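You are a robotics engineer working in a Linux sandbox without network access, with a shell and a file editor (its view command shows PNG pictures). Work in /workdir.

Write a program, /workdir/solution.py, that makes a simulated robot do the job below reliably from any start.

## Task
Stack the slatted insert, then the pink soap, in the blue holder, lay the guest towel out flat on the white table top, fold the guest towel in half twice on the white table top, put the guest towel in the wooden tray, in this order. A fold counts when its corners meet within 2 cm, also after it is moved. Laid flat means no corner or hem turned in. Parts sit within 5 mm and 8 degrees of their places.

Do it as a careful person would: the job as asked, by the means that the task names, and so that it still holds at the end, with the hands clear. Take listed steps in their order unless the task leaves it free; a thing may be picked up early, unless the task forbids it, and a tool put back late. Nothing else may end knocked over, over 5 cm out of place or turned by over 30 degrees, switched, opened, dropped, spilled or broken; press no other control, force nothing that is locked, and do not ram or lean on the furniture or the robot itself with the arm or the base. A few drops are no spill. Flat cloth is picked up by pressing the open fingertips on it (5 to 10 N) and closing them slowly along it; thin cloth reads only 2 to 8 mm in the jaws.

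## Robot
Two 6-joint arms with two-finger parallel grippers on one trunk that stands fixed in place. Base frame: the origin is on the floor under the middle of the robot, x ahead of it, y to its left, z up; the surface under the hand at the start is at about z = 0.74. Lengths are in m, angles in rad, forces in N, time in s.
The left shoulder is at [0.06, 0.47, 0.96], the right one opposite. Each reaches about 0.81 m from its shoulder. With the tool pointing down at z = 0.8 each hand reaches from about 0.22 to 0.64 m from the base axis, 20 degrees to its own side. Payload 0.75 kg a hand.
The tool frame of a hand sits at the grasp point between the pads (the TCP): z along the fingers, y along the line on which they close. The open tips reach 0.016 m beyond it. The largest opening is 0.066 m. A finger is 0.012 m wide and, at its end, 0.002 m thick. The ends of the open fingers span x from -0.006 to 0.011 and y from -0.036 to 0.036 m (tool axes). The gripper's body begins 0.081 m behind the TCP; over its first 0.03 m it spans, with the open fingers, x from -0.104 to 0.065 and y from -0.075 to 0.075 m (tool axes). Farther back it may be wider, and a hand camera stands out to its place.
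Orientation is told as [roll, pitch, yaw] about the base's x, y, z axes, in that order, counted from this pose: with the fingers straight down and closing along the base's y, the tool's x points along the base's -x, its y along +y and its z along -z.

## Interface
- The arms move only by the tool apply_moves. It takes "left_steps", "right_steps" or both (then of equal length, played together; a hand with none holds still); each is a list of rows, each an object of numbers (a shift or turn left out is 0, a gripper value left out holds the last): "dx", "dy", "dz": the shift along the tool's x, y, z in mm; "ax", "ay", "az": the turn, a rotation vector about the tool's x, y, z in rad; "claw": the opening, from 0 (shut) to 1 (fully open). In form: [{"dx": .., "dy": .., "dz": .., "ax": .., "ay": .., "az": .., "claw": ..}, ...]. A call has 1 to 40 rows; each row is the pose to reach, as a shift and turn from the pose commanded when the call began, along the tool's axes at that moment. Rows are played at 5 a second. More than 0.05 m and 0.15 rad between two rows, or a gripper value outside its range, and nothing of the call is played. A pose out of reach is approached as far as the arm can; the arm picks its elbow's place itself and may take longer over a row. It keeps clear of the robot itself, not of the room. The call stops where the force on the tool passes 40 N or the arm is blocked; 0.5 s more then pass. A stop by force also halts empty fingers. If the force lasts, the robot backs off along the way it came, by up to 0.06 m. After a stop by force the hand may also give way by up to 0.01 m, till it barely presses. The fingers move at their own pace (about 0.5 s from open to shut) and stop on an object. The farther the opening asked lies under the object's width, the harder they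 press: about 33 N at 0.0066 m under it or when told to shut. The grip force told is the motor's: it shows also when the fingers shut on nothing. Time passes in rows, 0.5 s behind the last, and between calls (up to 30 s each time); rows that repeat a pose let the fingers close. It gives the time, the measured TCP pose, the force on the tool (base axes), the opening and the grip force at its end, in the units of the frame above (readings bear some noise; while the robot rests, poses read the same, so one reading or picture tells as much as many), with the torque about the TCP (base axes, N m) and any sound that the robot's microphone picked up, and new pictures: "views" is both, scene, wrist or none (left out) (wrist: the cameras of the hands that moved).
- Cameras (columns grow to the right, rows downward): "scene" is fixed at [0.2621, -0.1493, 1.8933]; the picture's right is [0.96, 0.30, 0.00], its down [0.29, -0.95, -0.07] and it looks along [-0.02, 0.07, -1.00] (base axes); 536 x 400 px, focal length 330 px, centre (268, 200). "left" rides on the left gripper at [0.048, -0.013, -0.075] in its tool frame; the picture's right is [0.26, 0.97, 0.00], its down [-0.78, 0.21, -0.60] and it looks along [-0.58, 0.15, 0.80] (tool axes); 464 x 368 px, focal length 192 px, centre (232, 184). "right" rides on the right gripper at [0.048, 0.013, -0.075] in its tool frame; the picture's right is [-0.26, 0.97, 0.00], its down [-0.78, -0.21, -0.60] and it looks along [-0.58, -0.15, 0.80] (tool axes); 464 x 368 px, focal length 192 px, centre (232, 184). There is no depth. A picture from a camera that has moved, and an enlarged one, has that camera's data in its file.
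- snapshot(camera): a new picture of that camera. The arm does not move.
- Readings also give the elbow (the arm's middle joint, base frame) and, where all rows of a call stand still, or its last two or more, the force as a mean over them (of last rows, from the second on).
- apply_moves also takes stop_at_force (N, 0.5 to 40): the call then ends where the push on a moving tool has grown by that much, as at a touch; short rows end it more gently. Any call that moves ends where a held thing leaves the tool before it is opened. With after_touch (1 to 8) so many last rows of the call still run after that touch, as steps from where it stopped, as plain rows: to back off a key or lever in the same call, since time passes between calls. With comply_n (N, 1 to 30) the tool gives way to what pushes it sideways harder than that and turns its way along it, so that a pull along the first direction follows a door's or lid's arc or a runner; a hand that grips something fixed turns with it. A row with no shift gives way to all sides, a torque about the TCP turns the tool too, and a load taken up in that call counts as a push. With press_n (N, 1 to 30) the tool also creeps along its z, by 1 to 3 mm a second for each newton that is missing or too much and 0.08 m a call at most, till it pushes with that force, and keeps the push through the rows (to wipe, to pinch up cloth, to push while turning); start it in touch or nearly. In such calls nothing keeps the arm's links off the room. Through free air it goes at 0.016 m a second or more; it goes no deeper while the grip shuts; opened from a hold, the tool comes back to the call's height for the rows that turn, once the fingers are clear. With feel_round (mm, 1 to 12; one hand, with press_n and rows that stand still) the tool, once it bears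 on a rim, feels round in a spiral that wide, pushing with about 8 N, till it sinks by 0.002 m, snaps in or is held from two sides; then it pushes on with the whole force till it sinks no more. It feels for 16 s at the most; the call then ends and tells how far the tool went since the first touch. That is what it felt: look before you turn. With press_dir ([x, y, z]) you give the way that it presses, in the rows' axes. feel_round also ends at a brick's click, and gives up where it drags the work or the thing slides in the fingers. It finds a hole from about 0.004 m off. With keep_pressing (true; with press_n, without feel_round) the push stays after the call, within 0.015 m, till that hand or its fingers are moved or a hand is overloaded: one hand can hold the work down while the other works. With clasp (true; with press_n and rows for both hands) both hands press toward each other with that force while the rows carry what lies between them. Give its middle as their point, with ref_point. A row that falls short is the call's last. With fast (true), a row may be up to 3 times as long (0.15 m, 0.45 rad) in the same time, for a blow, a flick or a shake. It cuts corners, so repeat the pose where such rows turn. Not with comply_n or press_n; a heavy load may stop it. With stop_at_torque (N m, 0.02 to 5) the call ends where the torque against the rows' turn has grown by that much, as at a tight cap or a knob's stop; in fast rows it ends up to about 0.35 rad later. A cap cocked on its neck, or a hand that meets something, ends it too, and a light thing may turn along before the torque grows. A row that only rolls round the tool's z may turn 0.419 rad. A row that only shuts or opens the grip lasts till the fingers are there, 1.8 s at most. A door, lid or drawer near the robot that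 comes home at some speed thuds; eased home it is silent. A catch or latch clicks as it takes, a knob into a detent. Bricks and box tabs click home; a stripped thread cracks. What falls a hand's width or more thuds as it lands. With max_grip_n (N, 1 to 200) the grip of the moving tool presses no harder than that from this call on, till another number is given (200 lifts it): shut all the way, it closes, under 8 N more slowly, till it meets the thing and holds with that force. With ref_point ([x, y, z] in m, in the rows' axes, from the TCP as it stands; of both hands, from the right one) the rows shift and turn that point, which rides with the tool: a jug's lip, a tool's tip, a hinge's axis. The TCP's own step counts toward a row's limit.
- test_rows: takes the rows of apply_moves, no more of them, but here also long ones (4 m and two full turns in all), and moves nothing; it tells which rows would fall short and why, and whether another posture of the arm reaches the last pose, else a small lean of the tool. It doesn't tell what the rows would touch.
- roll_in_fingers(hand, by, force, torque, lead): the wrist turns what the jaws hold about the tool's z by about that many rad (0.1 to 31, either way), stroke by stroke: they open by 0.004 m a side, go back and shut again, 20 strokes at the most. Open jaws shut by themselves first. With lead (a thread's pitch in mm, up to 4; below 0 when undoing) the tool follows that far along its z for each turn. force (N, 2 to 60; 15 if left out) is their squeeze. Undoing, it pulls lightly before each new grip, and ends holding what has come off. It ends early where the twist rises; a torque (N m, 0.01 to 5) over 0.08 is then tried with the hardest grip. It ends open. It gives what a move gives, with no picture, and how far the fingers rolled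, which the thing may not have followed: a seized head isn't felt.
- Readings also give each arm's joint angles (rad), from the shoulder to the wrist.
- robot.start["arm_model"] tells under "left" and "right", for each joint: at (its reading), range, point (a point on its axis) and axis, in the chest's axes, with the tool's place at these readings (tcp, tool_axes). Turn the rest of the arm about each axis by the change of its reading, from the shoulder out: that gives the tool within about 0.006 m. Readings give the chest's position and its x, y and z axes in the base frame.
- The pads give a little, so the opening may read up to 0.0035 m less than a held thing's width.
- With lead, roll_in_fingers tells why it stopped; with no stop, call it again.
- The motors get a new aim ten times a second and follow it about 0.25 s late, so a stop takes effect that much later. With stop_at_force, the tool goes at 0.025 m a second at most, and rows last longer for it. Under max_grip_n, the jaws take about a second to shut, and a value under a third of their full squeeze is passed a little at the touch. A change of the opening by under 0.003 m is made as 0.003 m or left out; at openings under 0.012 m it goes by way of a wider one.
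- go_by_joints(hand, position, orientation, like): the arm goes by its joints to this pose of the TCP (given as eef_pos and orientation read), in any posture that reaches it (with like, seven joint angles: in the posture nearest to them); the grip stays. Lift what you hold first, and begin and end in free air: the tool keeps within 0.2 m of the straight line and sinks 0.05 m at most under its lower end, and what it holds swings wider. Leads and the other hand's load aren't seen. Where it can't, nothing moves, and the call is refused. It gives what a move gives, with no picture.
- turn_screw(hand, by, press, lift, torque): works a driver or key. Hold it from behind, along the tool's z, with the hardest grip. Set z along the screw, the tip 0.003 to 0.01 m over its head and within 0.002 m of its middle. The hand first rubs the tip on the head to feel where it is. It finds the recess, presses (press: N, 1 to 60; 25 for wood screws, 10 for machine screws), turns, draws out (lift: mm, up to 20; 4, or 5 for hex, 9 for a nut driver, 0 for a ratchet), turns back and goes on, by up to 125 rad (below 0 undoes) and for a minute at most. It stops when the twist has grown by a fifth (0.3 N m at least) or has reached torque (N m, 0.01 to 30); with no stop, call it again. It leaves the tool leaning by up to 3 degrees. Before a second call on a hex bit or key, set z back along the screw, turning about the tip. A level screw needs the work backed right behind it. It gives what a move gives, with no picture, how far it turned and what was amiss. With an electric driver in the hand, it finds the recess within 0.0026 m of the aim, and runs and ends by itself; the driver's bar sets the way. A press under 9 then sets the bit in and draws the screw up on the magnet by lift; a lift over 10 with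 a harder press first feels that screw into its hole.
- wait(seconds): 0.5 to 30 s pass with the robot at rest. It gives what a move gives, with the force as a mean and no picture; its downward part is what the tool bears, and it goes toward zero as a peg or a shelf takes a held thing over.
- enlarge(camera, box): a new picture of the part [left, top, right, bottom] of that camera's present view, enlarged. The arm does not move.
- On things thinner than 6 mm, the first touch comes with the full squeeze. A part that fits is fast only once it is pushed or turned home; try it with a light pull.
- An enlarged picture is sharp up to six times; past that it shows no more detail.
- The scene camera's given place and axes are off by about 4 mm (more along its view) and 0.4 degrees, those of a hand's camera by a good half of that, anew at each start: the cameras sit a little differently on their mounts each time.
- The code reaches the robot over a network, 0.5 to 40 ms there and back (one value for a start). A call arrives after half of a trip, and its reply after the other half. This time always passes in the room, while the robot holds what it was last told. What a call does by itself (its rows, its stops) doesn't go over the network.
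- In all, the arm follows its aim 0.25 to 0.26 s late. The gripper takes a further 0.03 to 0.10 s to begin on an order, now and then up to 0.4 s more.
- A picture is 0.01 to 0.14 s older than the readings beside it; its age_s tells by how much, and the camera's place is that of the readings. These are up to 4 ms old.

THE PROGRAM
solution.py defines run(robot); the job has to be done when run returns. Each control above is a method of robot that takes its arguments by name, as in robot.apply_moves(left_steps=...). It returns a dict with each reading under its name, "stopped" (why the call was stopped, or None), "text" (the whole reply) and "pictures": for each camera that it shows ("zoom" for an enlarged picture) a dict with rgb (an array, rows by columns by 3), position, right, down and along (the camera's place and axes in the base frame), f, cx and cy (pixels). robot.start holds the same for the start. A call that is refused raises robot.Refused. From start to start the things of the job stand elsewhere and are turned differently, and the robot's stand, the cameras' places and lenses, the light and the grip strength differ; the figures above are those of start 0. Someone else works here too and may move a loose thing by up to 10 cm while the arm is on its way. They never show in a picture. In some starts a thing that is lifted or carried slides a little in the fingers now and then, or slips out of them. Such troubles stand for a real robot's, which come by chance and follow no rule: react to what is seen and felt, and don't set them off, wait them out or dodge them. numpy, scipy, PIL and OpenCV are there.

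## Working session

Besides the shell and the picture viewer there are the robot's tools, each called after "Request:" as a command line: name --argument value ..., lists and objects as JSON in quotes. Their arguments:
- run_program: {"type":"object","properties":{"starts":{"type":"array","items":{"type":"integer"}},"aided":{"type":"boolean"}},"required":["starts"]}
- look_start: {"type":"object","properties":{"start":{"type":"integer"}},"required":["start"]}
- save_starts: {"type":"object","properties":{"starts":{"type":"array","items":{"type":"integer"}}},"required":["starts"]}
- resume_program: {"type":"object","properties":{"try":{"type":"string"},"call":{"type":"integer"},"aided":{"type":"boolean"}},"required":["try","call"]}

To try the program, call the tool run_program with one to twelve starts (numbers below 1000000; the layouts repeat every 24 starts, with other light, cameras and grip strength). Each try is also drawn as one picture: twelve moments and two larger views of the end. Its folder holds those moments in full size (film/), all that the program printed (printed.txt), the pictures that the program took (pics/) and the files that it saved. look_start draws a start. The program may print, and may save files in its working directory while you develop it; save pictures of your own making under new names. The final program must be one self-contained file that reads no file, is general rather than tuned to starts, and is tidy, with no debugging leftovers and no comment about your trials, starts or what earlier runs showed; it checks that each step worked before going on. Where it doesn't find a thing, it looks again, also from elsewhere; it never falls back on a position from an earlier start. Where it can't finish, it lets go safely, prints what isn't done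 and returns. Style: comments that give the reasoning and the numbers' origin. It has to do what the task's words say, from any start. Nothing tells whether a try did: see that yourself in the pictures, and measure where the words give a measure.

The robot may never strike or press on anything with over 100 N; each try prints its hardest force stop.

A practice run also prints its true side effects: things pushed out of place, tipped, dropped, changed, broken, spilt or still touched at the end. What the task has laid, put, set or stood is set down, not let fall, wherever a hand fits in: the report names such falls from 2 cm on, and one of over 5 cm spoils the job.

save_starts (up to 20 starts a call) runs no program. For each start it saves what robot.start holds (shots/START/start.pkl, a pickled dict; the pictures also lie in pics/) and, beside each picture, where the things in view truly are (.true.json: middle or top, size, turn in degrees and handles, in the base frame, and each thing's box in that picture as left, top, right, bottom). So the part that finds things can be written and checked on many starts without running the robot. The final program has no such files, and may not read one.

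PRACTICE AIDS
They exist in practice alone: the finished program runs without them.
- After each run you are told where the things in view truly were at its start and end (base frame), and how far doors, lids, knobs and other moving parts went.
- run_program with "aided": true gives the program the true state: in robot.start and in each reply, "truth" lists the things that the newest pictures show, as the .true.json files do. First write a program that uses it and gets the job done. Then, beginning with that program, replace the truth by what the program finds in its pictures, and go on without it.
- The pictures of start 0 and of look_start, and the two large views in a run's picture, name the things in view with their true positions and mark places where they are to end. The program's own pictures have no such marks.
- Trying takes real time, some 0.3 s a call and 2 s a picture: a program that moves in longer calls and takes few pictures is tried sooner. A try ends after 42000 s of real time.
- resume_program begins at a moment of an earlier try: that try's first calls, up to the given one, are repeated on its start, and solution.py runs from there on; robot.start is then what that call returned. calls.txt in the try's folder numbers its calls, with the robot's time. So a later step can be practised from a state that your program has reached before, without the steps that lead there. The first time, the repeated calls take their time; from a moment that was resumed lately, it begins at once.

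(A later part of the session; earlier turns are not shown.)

```bash
cd /workdir; sed -n 301,600p dev/parts/5_towel.py; cat dev/parts/6_main.py dev/parts/9_debug.py
```

```text
        view, aim = self.eyes.view(hand), self.arms.aim[hand]
        edge = np.vstack(view.contours('towel') + [np.zeros((0, 2))])
        seen = view.ground(edge, TABLE_Z + LAYER) - aim[:2]
        seen = seen[(seen[:, 0] > 0.005) & (np.linalg.norm(seen, axis=1) < 0.2)]
        if len(seen) < 20:
            raise Setback('the lower layer does not show')
        return aim[:2] + seen[np.argmax(seen @ [1, SIDE[hand]])]

    def fold_lengthwise(self, cloth, poses):
        """Lifts the far side, lays the lower half down as it hangs, and doubles back over it. A side that is
        simply turned over rolls its hem and springs out by 4 cm; this way the hem stays flat."""
        arms, toe, half = self.arms, 1.9, HALF_SPAN + 0.007  # any slacker, the strip comes out bowed
        self.pinch(cloth, poses)
        path = [(0.225, 0.82), (0.17, 1.03), (0.30, 1.03), (0.30, 1.03), (0.29, 1.0), (0.26, 0.985), (0.15, 0.98), (0.10, 0.93), (0.08, 0.90)]
        self.abreast([(self.near + x, z) for x, z in path], toe, half)
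        # The upper layer will be the inner one of the second fold and have 2 cm to spare at the left end, so it is laid
        # short there. At the right end it is laid 1 cm over, which the lower layer makes up when it is drawn to the tray.
        allowance = {LEFT: (0.002, -0.014), RIGHT: (self.overlap, -0.014)}
        for stages in ([(-0.118, 0.89), (-0.108, 0.85), (-0.07, 0.82), (-0.05, 0.80)], [(-0.025, 0.775), (-0.005, 0.756)]):
            lower = {h: self.corner_ahead(h) for h in HANDS}
            log('  lower', mm(list(lower.values())), mm(corners())); _S['z'] = corners()[..., -1]  #D
            middle = (lower[LEFT][1] + lower[RIGHT][1]) / 2
            goals = {h: shifted(pose([lower[h][0], middle + half * SIDE[h]], 0, -toe * SIDE[h]), *allowance[h]) for h in HANDS}
            arms.move({h: [shifted(goals[h], x, 0, z) for x, z in stages] for h in HANDS}, step=0.015)
        self.release()
        self.folds, self.facing = 1, -np.pi / 2

    def wheel(self, cloth, goal):
        """Slides and turns the strip under 3 N from the fingertips of both hands. They stand evenly about its
        middle, or it would bend, and draw a little apart; it turns first and nears the tray last."""
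        arms, spot = self.arms, self.spot_of(cloth)
        span = 0.12 - 0.8 * goal[1]  # the wider the straighter, but this is as far ahead as the right hand gets
        back = max(spot[0] + span * np.cos(spot[2]) - goal[0] - span, 0)

        def on_strip(hand, done, z):
            s, side = spot + (goal - spot) * [done, done ** 2, done], SIDE[hand]
            lean = 0.3 if hand == LEFT else 0.8 + s[2] / 3
            return pose(s[:2] - along(s[2]) * (back + side * (span + 0.006 * done)), z, s[2] + 0.8 - 0.6 * side, along(-0.9 * side) * lean)

        self.approach(cloth, {h: on_strip(h, 0, TABLE_Z + 0.010) for h in HANDS}, 0.012)
        arms.move({h: on_strip(h, 0, TABLE_Z + 0.018) for h in HANDS}, step=0.008)
        arms.bear(HANDS, 3.0)
        self.facing = (spot[2] + goal[2]) / 2  # near enough, wherever the move may stop
        arms.move({h: [on_strip(h, k / 6, arms.aim[h][2]) for k in range(1, 7)] for h in HANDS}, step=0.01, force=3.0)
        arms.move({h: shifted(arms.aim[h], dz=0.05) for h in HANDS}, step=0.015)

    def far_end(self, z):
        """The strip's far left corner and its heading. The hems are wavy, so the heading is taken from the crease."""
        drawn = self.eyes.cloth(z)
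        check_cloth(drawn)  #D
        if drawn is None:
            raise Setback('the strip does not show')
        outline = drawn.outline[drawn.own & (drawn.outline[:, 0] > drawn.outline[:, 0].max() - 0.15)]
        if len(outline) < 120 or not 0.46 < outline[:, 0].max() < 0.57:
            raise Setback('the strip has not come along')
        crease = outline[(outline[:, 1] < outline[:, 1].min() + 0.03) & (outline[:, 0] < outline[:, 0].max() - 0.02)]
        way = wrap(heading(fit_line(crease)[1]), np.pi) if len(crease) > 20 else 0.0
        u, v = outline @ along(way), outline @ across(way)
        u, v = u[u > u.max() - 0.04], v[u > u.max() - 0.04]
        return along(way) * np.median(u[np.argsort(abs(v - v.max() + 0.04))[:25]]) + across(way) * v.max(), way

    def lower_half(self, corner, way, z):
        """The length from the fold to the strip's far end, which may have slid ahead; None if the fold is hidden."""
        view = self.eyes.view('scene', corner - along(way) * 0.1 - across(way) * 0.07, 0.15)
        edge = np.vstack(view.contours('towel') + [np.zeros((0, 2))])
        seen = view.ground(edge, z) - corner
        u = seen[view.own(edge) & (abs(seen @ across(way) + 0.045) < 0.03)] @ along(way)
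        fold, end = u[u < -0.17], u[u > -0.008]
        log('  half', len(fold), len(end), len(fold) and mm(np.median(fold)), len(end) and mm(np.median(end)), mm(self.arms.aim[LEFT][0] - corner[0]))  #D
        return (np.median(end) if len(end) > 5 else 0.0) - np.median(fold) if len(fold) > 5 else None

    def fold_across(self, cloth):
        """Lifts the strip's near end by both corners, draws it back till the hands reach the far end too,
        and turns it over like a page, the hands rolling along with the cloth."""
        arms, (near_left, near_right, far_right, far_left) = self.arms, quadrangle(cloth.outline)
        end, way = {LEFT: near_left, RIGHT: near_right}, heading(far_left + far_right - near_left - near_right)
        deeper = RETRIES[self.misses % 4] / 2

        def at(hand, ahead, z, turned=0.0, wider=0.0):
            hold, side = END_HOLDS[hand], SIDE[hand]
            xy, yaw = end[hand] + along(way) * ahead + across(way) * side * (wider - hold.inward), way - side * hold.toe
            p = rolled(pose(xy, z, yaw, along(yaw) * hold.lean), hold.roll + 0.85 * turned)
            return p - [0, 0, 0, 0, 0, (0.1 + 0.2 * side) * turned]  # fingers that point inward let the corners fall outward

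        self.pinch(cloth, {h: at(h, END_HOLDS[h].ahead + deeper, TABLE_Z + 0.003) for h in HANDS}, layers=2)
        arms.move({h: [at(h, 0.02, 0.87), at(h, 0.24 - near_left[0], 0.915, 0.1)] for h in HANDS}, step=0.02)
        corner, way = self.far_end(cloth.z)
        log('  end', mm(corner), way, mm([arms.gap(h) * 10 for h in HANDS]))  #D
        # The right hand leads by 8 mm; else the left one would pull alone, and turn the lower half.
        goal = corner + across(way) * self.leftward
        end = {LEFT: goal + across(way) * 0.005, RIGHT: goal + along(way) * 0.008 - across(way) * (dist(near_left, near_right) + 0.002)}
        path = [(-0.21, 0.895, 0.5), (-0.14, 0.85, 0.85), (-0.09, 0.785, 1.0)]
        # Let go, the end springs 5 to 8 cm ahead of the hands, so it is the fold's place that tells where it
        # will land. The fold rolls on by about half of the hands' way, and they go on till it is at the middle.
        for _ in range(5):
            arms.move({h: [at(h, *stage) for stage in path] for h in HANDS}, step=0.02)
            ahead, length = path[-1][0], self.lower_half(corner, way, cloth.z)
            further = min(-0.06 if length is None else ahead + 1.6 * (length - self.half_length), -0.04)
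            if further < ahead + 0.003:
                break
            path = [(further, 0.785, 1.0)]
        arms.jaws(HANDS, 0.04)
        self.folds, self.facing = 2, 0.0
        arms.move({h: [at(h, ahead + 0.045, 0.80, 0.8, 0.01), at(h, 0, 0.85, 0.5, 0.03)] for h in HANDS}, step=0.012)

    def shove(self, hand, cloth, goal):
        """Slides and turns the folded towel under 3 N from the open fingertips; its layers cling together and keep their places."""
        arms, spot = self.arms, self.spot_of(cloth)
        turn = wrap(goal[2] - spot[2])
        yaw = azimuth(hand, spot) - turn / 2
        self.approach(cloth, {hand: pose(spot, TABLE_Z + 0.02, yaw)}, OPEN)
        arms.move({hand: pose(spot, TABLE_Z + 0.028, yaw)}, step=0.006)
        arms.bear([hand], 3.0)
        arms.move({hand: pose(goal, arms.aim[hand][2], yaw + turn)}, step=0.008, force=3.0)
        self.facing = goal[2]
        arms.move({hand: shifted(arms.aim[hand], dz=0.05)}, step=0.015)

    def spot_of(self, cloth):
        """The folded towel's middle, and its heading towards the end where the four corners are to meet."""
        spot = bounding_box(cloth.outline)[0]
        return np.r_[spot[:2], self.facing + wrap(spot[2] - self.facing, np.pi)]

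    def corners(self, cloth, in_tray):
        """The corners in the folded towel's own axes, the lowest first, from low pictures taken on an arc round them; None if they
        do not show. On the table all four must; in the tray the camera looks over the rim, and the upper layers may hide some."""
        arms, (spot, length, width) = self.arms, bounding_box(cloth.outline)
        end, sights = self.spot_of(cloth)[2], []
        corner = spot[:2] + along(end) * length / 2 + across(end) * width / 2
        hand, back, height, arc = ((RIGHT, 0.17, 0.06, np.linspace((0.2, 0.35), (0.95, 0.2), 6)) if in_tray else
                                   (LEFT, 0.25, 0.009, np.linspace((1.2, 0.3), (0.55, 0.15), 4)))
        for k, (bearing, lean) in enumerate(arc):
            p = pose(corner - along(end - bearing) * back, TABLE_Z + height, end - bearing, along(end - bearing) * lean)
            if k == 0:
                arms.move({hand: at_height(p, 0.87)}, gap=OPEN)
            arms.move({hand: p}, step=0.015)
            self.eyes.view(hand)
            view = self.eyes.view(hand, corner, 0.045)
            sights.append(prongs(view, corner))
            with open('low.pkl', 'ab') as o: _pk.dump((_S['n'], view.origin, view.axes, view.white, corner, end, corners()), o)  #D
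        if in_tray: arms.move({hand: pose(corner - along(end + .5) * .02, 0.85, end + .5)}); self.eyes.view(hand); view = self.eyes.view(hand, corner, 0.05)  #D
        if in_tray: _pk.dump((_S['n'], view.origin, view.axes, view.white, corner, end, corners()), open('top.pkl', 'ab'))  #D
        arms.park([hand])
        if in_tray: self.eyes.view(); self.eyes.view('scene', corner, .06)  #D
        for count in (4, 3, 2) if in_tray else (4,):
            found = triangulated(sights, count)
            if found is not None:
                log('NOTE', 'M%d=%d' % (count, mm(spread_of(found))))  #D
                return found @ np.array([along(end), across(end)]).T
        log('NOTE', 'M?')  #D
        return None

    def fit_to_carry(self, corners):
        """Whether the corners will still meet in the tray. On the way the bottom layer falls behind by 4 to 8 mm, and by up
        to 13 mm unless it starts short. The others shift a little too, so the first attempts are held to a closer fit."""
        lags = 0.004, np.interp(corners[0, 1] - corners[1, 1], [-0.006, 0.002], [0.008, 0.013])
        worst = max(spread_of([corners[0] + [0, lag], *corners[1:]]) for lag in lags)
        log('NOTE', 'P%d' % mm(worst))  #D
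        return worst < min(0.016 + 0.001 * self.attempts, 0.019)

    def correct_aims(self, cloth, corners):
        """Keeps each aim at about the mean of what the attempts so far would have needed."""
        if corners is None:  # the outline still tells whether the upper half fell long or short
            miss = 0.0, 0.012 if bounding_box(cloth.outline)[1] > self.half_length + 0.014 else -0.012, 0.0
        else:
            upper = corners[2:].mean(0)
            miss = corners[0, 1] - corners[1, 1] + 0.007, upper[0] - corners[:2, 0].mean(), upper[1] - corners[1, 1]
        change = np.clip(miss, -0.02, 0.02) / min(self.attempts + 2, 4)
        self.overlap = np.clip(self.overlap + change[0], 0.004, 0.026)
        self.half_length = np.clip(self.half_length + change[1] / 2, 0.189, 0.203)
        self.leftward = np.clip(self.leftward - change[2], -0.012, 0.012)
        log('  aims', mm([self.overlap, self.half_length, self.leftward]))  #D

    def start_over(self, cloth):
        """Gives up folds that do not count. A pinch at a corner would lift all layers as they are, so the
        towel is taken by the face of its top layer, some centimetres inside the free corner."""
        spot, ahead = self.spot_of(cloth), 0.06 if self.folds == 2 else -0.14
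        self.folds = 0
        self.attempts += 1
        log('NOTE', 'REDO')  #D
        self.spread(cloth, spot[:2] + along(spot[2]) * ahead + across(spot[2]) * 0.025)

    def nip(self, cloth, crease, way):
        """Slides the lower finger under the two creases and brings the upper one down on them."""
        arms, gap = self.arms, 0.05
        before = nipping_pose(crease - along(way) * 0.025, TABLE_Z + 0.005, way, gap)
        arms.move({RIGHT: pose(before, 0.92, before[3], before[4:] / 3)})
        self.approach(cloth, {RIGHT: before}, gap)
        arms.move({RIGHT: shifted(before, dz=0.025)}, step=0.015)
        arms.move({RIGHT: before}, step=0.006)
        arms.settle(RIGHT)
        arms.bear([RIGHT], 0.5)
        table = TABLE_Z + 0.005 + arms.aim[RIGHT][2] - before[2]
        for depth in (0.008, 0.016, 0.028):  # the deeper the finger goes, the more of the bottom layer it rolls back
            inside = crease + along(way) * depth
            arms.creep(RIGHT, nipping_pose(inside, table, way, gap), gap)
            for narrower in (0.038, 0.026, 0.016):  # by stages, so that the lower tip stays where it is
                arms.move({RIGHT: nipping_pose(inside, table + 0.002, way, narrower)}, step=0.003, gap=narrower)
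            arms.jaws([RIGHT], 0.0)
            log('  nip', arms.gap(RIGHT) * 1000)  #D
            if arms.gap(RIGHT) > 0.005 * self.folds - 0.0025:  # one crease reads 5 mm, both read 9 to 11
                return
        raise Setback('the jaws did not take all layers')

    def carry(self, cloth):
        """Draws the towel by its creased long side low over the tray's rim; lifted clear, it would sag and bunch."""
        arms, (spot, _, width) = self.arms, bounding_box(cloth.outline)
        end, ahead = self.spot_of(cloth)[2], 0.015  # the open end drags more, so the grip is that much nearer to it
        self.nip(cloth, spot[:2] - across(end) * width / 2 + along(end) * ahead, end + np.pi / 2)
        arms.move({RIGHT: at_height(arms.aim[RIGHT], 0.805)}, step=0.015)
        self.tray = self.eyes.survey('scene', ['tray']).get('tray', self.tray)  # it may have been moved meanwhile
        axis = wrap(self.tray[2], np.pi)

        def over_tray(leftward, z, lean=0.9):
            return pose(self.tray[:2] + along(axis) * ahead + across(axis) * leftward, z, axis, across(axis) * lean)

        arms.move({RIGHT: over_tray(0.17, 0.805)}, step=0.015)
        log('  nip', arms.gap(RIGHT) * 1000)  #D
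        if arms.gap(RIGHT) < 0.0055:
            raise Setback('the towel has slipped')
        arms.move({RIGHT: [over_tray(-0.03, 0.80), over_tray(-0.053, 0.775, 0.7)]}, step=0.012)
        arms.jaws([RIGHT], 0.03)
        arms.move({RIGHT: [over_tray(-0.08, 0.80, 0.7), over_tray(-0.10, 0.88, 0.4)]}, step=0.015)

    def step(self):
        """Takes the next step that the towel's look calls for. True once it is seen to lie folded in the tray."""
        cloth = self.eyes.find_cloth(TABLE_Z + LAYER * (1 + self.folds))
        flat = lies_flat(cloth)
        rel(self.folds)  #D
        if self.folds and not lies_folded(cloth, self.folds):
            self.start_over(cloth)
            return False
        if self.folds == 2:
            return self.stow(cloth)
        poses = flat and self.far_corners(cloth)
        spot, goal = self.spot_of(cloth), np.array([0.485, self.lane, 0.0])
        if self.folds == 1 and -0.012 < spot[0] - goal[0] and np.all(abs(spot - goal) < [0.04, 0.025, 0.12]):
            self.fold_across(cloth)
        elif self.folds == 1:
            self.wheel(cloth, goal)
        elif poses:
            self.fold_lengthwise(cloth, poses)
        else:
            self.spread(cloth)
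        return False

    def stow(self, cloth):
        self.tray = self.eyes.find(['tray'], ['tray'])['tray']
        spot, axis = self.spot_of(cloth), wrap(self.tray[2], np.pi)
        extent = abs((cloth.outline - self.tray[:2]) @ np.array([along(axis), across(axis)]).T).max(0)
        log('  extent', mm(extent), mm(wrap(spot[2] - axis, np.pi)))  #D
        if np.all(extent < np.array(SHAPES['tray'][:2]) / 2 - 0.006):  # inside its 6 mm walls
            corners = self.corners(cloth, in_tray=True)
            if corners is None or spread_of(corners) < 0.019:  # the task's 2 cm, less the error of measuring
                return True
            self.start_over(cloth)
            return False
        # Both hands reach the start of the carry, and the flat-lying gripper, 15 cm long, fits between towel and tray.
        start = np.r_[0.40, max(0.04, self.tray[1] + (0.34 + (0.40 - self.tray[0]) * np.sin(axis)) / np.cos(axis)), axis / 2]
        beside = (spot - self.tray)[:2] @ across(axis)
        if abs(beside) < 0.07:
            self.shove(RIGHT, cloth, np.r_[self.tray[:2], axis])
        elif abs(wrap(spot[2] - start[2])) > 0.4 or spot[1] > start[1] + 0.03 or beside < 0.31:
            self.shove(LEFT if spot[1] > 0 else RIGHT, cloth, start)
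        else:
            corners = self.corners(cloth, in_tray=False)
            if corners is not None and self.fit_to_carry(corners):
                self.carry(cloth)
            else:
                self.correct_aims(cloth, corners)
                self.start_over(cloth)
        return False
# ------------------------------------------------------------------ the job

def persist(arms, step, tries):
    """Repeats a step till it sees its work done."""
    for _ in range(tries):
        try:
            if step():
                return True
        except (Setback, arms.robot.Refused) as setback:
            print('Setback:', setback)
            log('SETBACK', setback)  #D
            arms.let_go()
    return False


def work(arms):
    """Does the stages in their order, and gives the names of those that are not done."""
    eyes = Eyes(arms)
    towel = Towel(arms, eyes)
    stack = Stack(arms, eyes, towel)
    _S.update(arms=arms, objs=[eyes, towel, stack])  #D
    stages = [('the insert in the holder', lambda: stack.seat('insert'), 20),
              ('the soap on the insert', lambda: stack.seat('soap'), 20),
              ('sighting the tray', towel.sight_tray, 4),
              ('the towel laid out, folded twice and in the tray', towel.step, 50)]
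    undone = [name for name, *_ in dropwhile(lambda stage: persist(arms, *stage[1:]), stages)]
    report()  #D
    if not undone and not persist(arms, lambda: stack.seat('soap', 0.004) and stack.bring_home(), 15):  # the push may shift it
        undone.append('the soap still in its place')
    report()  #D
    return undone if persist(arms, stack.bring_home, 4) else undone + ['the holder back where it stood']


def run(robot):
    robot = spy(robot)  #D
    arms = Arms(robot)
    try:
        undone = work(arms)
    except (Setback, robot.Refused) as setback:
        undone = [f'the job ({setback})']
    arms.let_go()
    print('Not done: ' + '; '.join(undone) if undone else 'Done.')
import pickle as _pk
np.set_printoptions(precision=3, suppress=True, linewidth=200)
_T, _S = {}, {'t': 0, 'n': 0}
_N = {'holder': 'soap holder', 'insert': 'slatted insert', 'soap': 'guest soap', 'tray': 'wooden tray'}
def mm(v): return (np.asarray(v) * 1000).round().astype(int).tolist()
def log(*a):
    with open('log.txt', 'a') as f: print('%d/%.0f' % (_S['n'], _S['t']), *[round(float(x), 3) if isinstance(x, float) else x for x in a], file=f)
class spy:
    def __init__(s, r): s.r = r; s.start = r.start; s.Refused = r.Refused
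    def __getattr__(s, k):
        def f(**a):
            z = getattr(s.r, k)(**a); _S['n'] += 1; _S['t'] = z.get('time_s', _S['t']); _T.update({t['name']: t for t in z.get('truth') or []})
            for c, p in (z.get('pictures') or {}).items():
                q = {k: v for k, v in p.items() if k != 'rgb'}; q['png'] = cv2.imencode('.jpg', np.asarray(p['rgb'])[..., ::-1], [1, 95])[1]; q['truth'] = z.get('truth')
                with open('pics.pkl', 'ab') as o: _pk.dump((_S['n'], a.get('camera', c), c == 'zoom', q), o)
            a_ = _S.get('arms')
            if a_ and k == 'snapshot':
                with open('state.pkl', 'ab') as o: _pk.dump((_S['n'], {k: v for k, v in vars(a_).items() if k not in ('robot', 'reply')}, [{k: v for k, v in vars(x).items() if k not in ('robot', 'arms', 'eyes', 'towel', 'whole', 'grid')} for x in _S.get('objs', [])]), o)
            return z
        return f
def true(n):
    t = _T.get(_N[n]); return None if t is None else np.r_[t['centre'][:2], np.radians(t['yaw']) + (np.pi / 2 if n == 'tray' else 0)]
def check(camera, best):
    log('survey', camera, *['%s %s %.2f%s' % (n[0], mm(s), sc, '' if true(n) is None else ' e%s' % mm(np.r_[s[:2] - true(n)[:2], wrap(s[2] - true(n)[2], np.pi)])) for n, (s, sc) in best.items()])
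def report():
    if true('holder') is not None:
        print('t%.0f' % _S['t'], *['%s %s z%.3f' % (n, mm(mismatch(true(n), true('holder'))), _T[_N[n]]['centre'][2]) for n in ('insert', 'soap') if true(n) is not None])
def check_cloth(c):
    t = _T.get('guest towel')
    if c: log('cloth', area(c.outline) / TOWEL_LENGTH / TOWEL_WIDTH, mm(bounding_box(c.outline)[0]), mm(bounding_box(c.outline)[1:]), *([] if t is None else ['TRUE', t.get('lies_open'), mm(t['own_corners'])]))
def revive(robot, run=None, call=None):
    robot = spy(robot); arms = Arms(robot); p = Arms.park; Arms.park = lambda *a, **k: None
    eyes = Eyes(arms); Arms.park = p; towel = Towel.__new__(Towel); towel.arms, towel.eyes = arms, eyes; stack = Stack(arms, eyes, towel)
    if run:
        with open(f'/workdir/runs/{run}/state.pkl', 'rb') as f:
            while True:
                n, a, objs = _pk.load(f)
                if n in (call - 1, call): break
        vars(arms).update(a)
        for x, o in zip((eyes, towel, stack), objs): vars(x).update(o)
        _S['n'] += call
    _S.update(arms=arms, objs=[eyes, towel, stack]); return arms, eyes, towel, stack
def corners(): return np.array(_T['guest towel']['own_corners']) if 'guest towel' in _T else np.zeros(1)
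def variant(V):
    import os
    f = '/workdir/dev/counter'; n = int(open(f).read()) if os.path.exists(f) else 0
    open(f, 'w').write(str(n + 1)); return V[n % len(V)]
def rel(tag=''):
    c = corners()
    if c.ndim < 2 or tag == 0 or (tag == 1 and np.ptp(c[:, 0]) > .2): return
    if tag == 1:
        c = np.c_[c, _S.get('z', c[:, 2])][np.argsort(c[:, 1])]; r, l = (p[np.argsort(p[:, 3])][:, :3] for p in (c[:2], c[2:])); log('  FOLD1 right', mm(r[1] - r[0]), 'left', mm(l[1] - l[0])); return
    c = c[np.argsort(c[:, 2])]
    log('  REL', tag, mm(c[0]), mm(c[1:] - c[0]), 'max', mm(max(dist(a, b) for a, b in combinations(c, 2))))
def peek(eyes, h, tag):
    eyes.view(h); eyes.view('scene', eyes.arms.aim[h], .2); log('  peek', tag, mm(eyes.arms.where(h)), mm(eyes.arms.where(h) - eyes.arms.aim[h]), mm(corners()))
def which(robot, points):
    h = next((t for t in robot.start.get('truth') or [] if t['name'] == 'white table top'), None); t = robot.start['time_s']
    def when(p): return next(float(re.findall(r'[\d.]+', l)[1]) for l in open(f'/workdir/runs/{p[0]}/calls.txt') if re.findall(r'\d+', l)[:1] == [str(p[1])])
    import re
    return min(points, key=lambda p: abs(when(p) - t))
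def widths(c):
    s, l, w = bounding_box(c.outline); d = (c.outline - s[:2]) @ np.array([along(s[2] % np.pi), across(s[2] % np.pi)]).T
    log('  widths', mm([np.ptp(d[abs(d[:, 0] - k * (l / 2 - .022)) < .006, 1]) for k in (-1, -.8, -.4, 0, .4, .8, 1)]), mm(l))
```

```bash
cd /workdir; cat dev/x26.py
```

```text
PTS = [('280_start74', 361), ('283_start87', 502), ('292_start116', 345), ('292_start107', 988)]
def lay(tag):
    c = corners()[_S['order']]; k = np.array(_T['guest towel']['corners']); an = wrap(bounding_box(k[:, :2])[0][2], np.pi)
    log('L', tag, ' '.join('%d,%d' % tuple(mm((c[i] - c[1])[:2] @ np.array([along(an), across(an)]).T)) for i in (0, 2, 3)), 'a%.2f' % an)
def look(self, tag):
    self.eyes.view(RIGHT); self.arms.robot.enlarge(camera=RIGHT, box=[130, 70, 300, 240]); lay(tag)
def nip(self, cloth, crease, way):
    arms, V = self.arms, _S['V']; gap = V.get('gap', .05)
    def at(u, v): return crease + along(way) * v - across(way) * u
    before = nipping_pose(at(V['path'][0][0], -.02), TABLE_Z + 0.005, way, gap)
    arms.move({RIGHT: pose(before, 0.92, before[3], before[4:] / 3)})
    self.approach(cloth, {RIGHT: before}, gap)
    arms.move({RIGHT: shifted(before, dz=0.025)}, step=0.015)
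    arms.move({RIGHT: before}, step=0.006)
    arms.settle(RIGHT)
    arms.bear([RIGHT], 0.5)
    table = TABLE_Z + 0.005 + arms.aim[RIGHT][2] - before[2] + V.get('up', .0015)
    if V.get('pin'):
        xy = at(0, .11); yaw = way + np.pi + .3; yaw = easy_yaw(LEFT, xy, yaw); pin = pose(xy, TABLE_Z + .028, yaw, along(yaw) * .35)
        arms.move({LEFT: [at_height(shifted(pin, *along(way) * .05), .87), shifted(pin, dz=.025)]}, gap=OPEN); arms.move({LEFT: pin}, step=.006); arms.bear([LEFT], 3.0)
    floor = table
    for u, v, dz in V['path']:
        table = floor + dz
        inside = at(u, v)
        arms.creep(RIGHT, nipping_pose(inside, table, way, gap), gap); look(self, 'in f%.1f' % arms.reply['right_contact_force'][2])
    for k, narrower in enumerate((0.038, 0.026, 0.016)):
        arms.move({RIGHT: nipping_pose(inside, table + 0.001 + V.get('rise', 0) * (k + 1) / 3, way, narrower)}, step=0.003, gap=narrower)
    arms.jaws([RIGHT], 0.0); look(self, 'shut%.1f' % (arms.gap(RIGHT) * 1000))
    if V.get('pin'): arms.move({LEFT: shifted(pin, *along(way) * .01, .03)}, step=.01); arms.park([LEFT])
def carry(self, cloth):
    arms, (spot, _, width), V = self.arms, bounding_box(cloth.outline), _S['V']
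    end, ahead = self.spot_of(cloth)[2], V.get('ahead', .015); z = V.get('z', .805)
    nip(self, cloth, spot[:2] - across(end) * width / 2 + along(end) * ahead, end + np.pi / 2)
    arms.move({RIGHT: at_height(arms.aim[RIGHT], z)}, step=0.015)
    axis = wrap(self.tray[2], np.pi)
    def over_tray(leftward, z, lean=0.9): return pose(self.tray[:2] + along(axis) * (ahead - V.get('slant', 0) * leftward) + across(axis) * leftward, z, axis, across(axis) * lean)
    for l in (.15, .07, .02, -.03):
        arms.move({RIGHT: over_tray(l, z if l > 0 else .805, V.get('lean', .9) if l > 0 else .9)}, step=0.013); self.eyes.view(RIGHT); lay(str(l))
    arms.move({RIGHT: over_tray(-0.053, 0.775, 0.7)}, step=0.012)
    arms.jaws([RIGHT], 0.03)
    arms.move({RIGHT: [over_tray(-0.08, 0.80, 0.7), over_tray(-0.10, 0.88, 0.4)]}, step=0.015)
def run(robot):
    arms, eyes, towel, stack = revive(robot, *which(robot, PTS))
    _S['V'] = v = variant(VS); log('VAR', v)
    c = eyes.find_cloth(.755); _S['order'] = np.argsort(corners()[:, 2]); lay('0')
    carry(towel, c)
    c = eyes.find_cloth(.755); lay('end'); rel(2)
VS = [dict(path=[(0, .006, 0), (0, .012, .02), (0, .022, .013)], ahead=.02, up=.001), dict(pin=1, path=[(-.14, .016, 0), (-.10, .016, 0), (-.095, .022, .015), (0, .022, .015)], ahead=.02)]
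```

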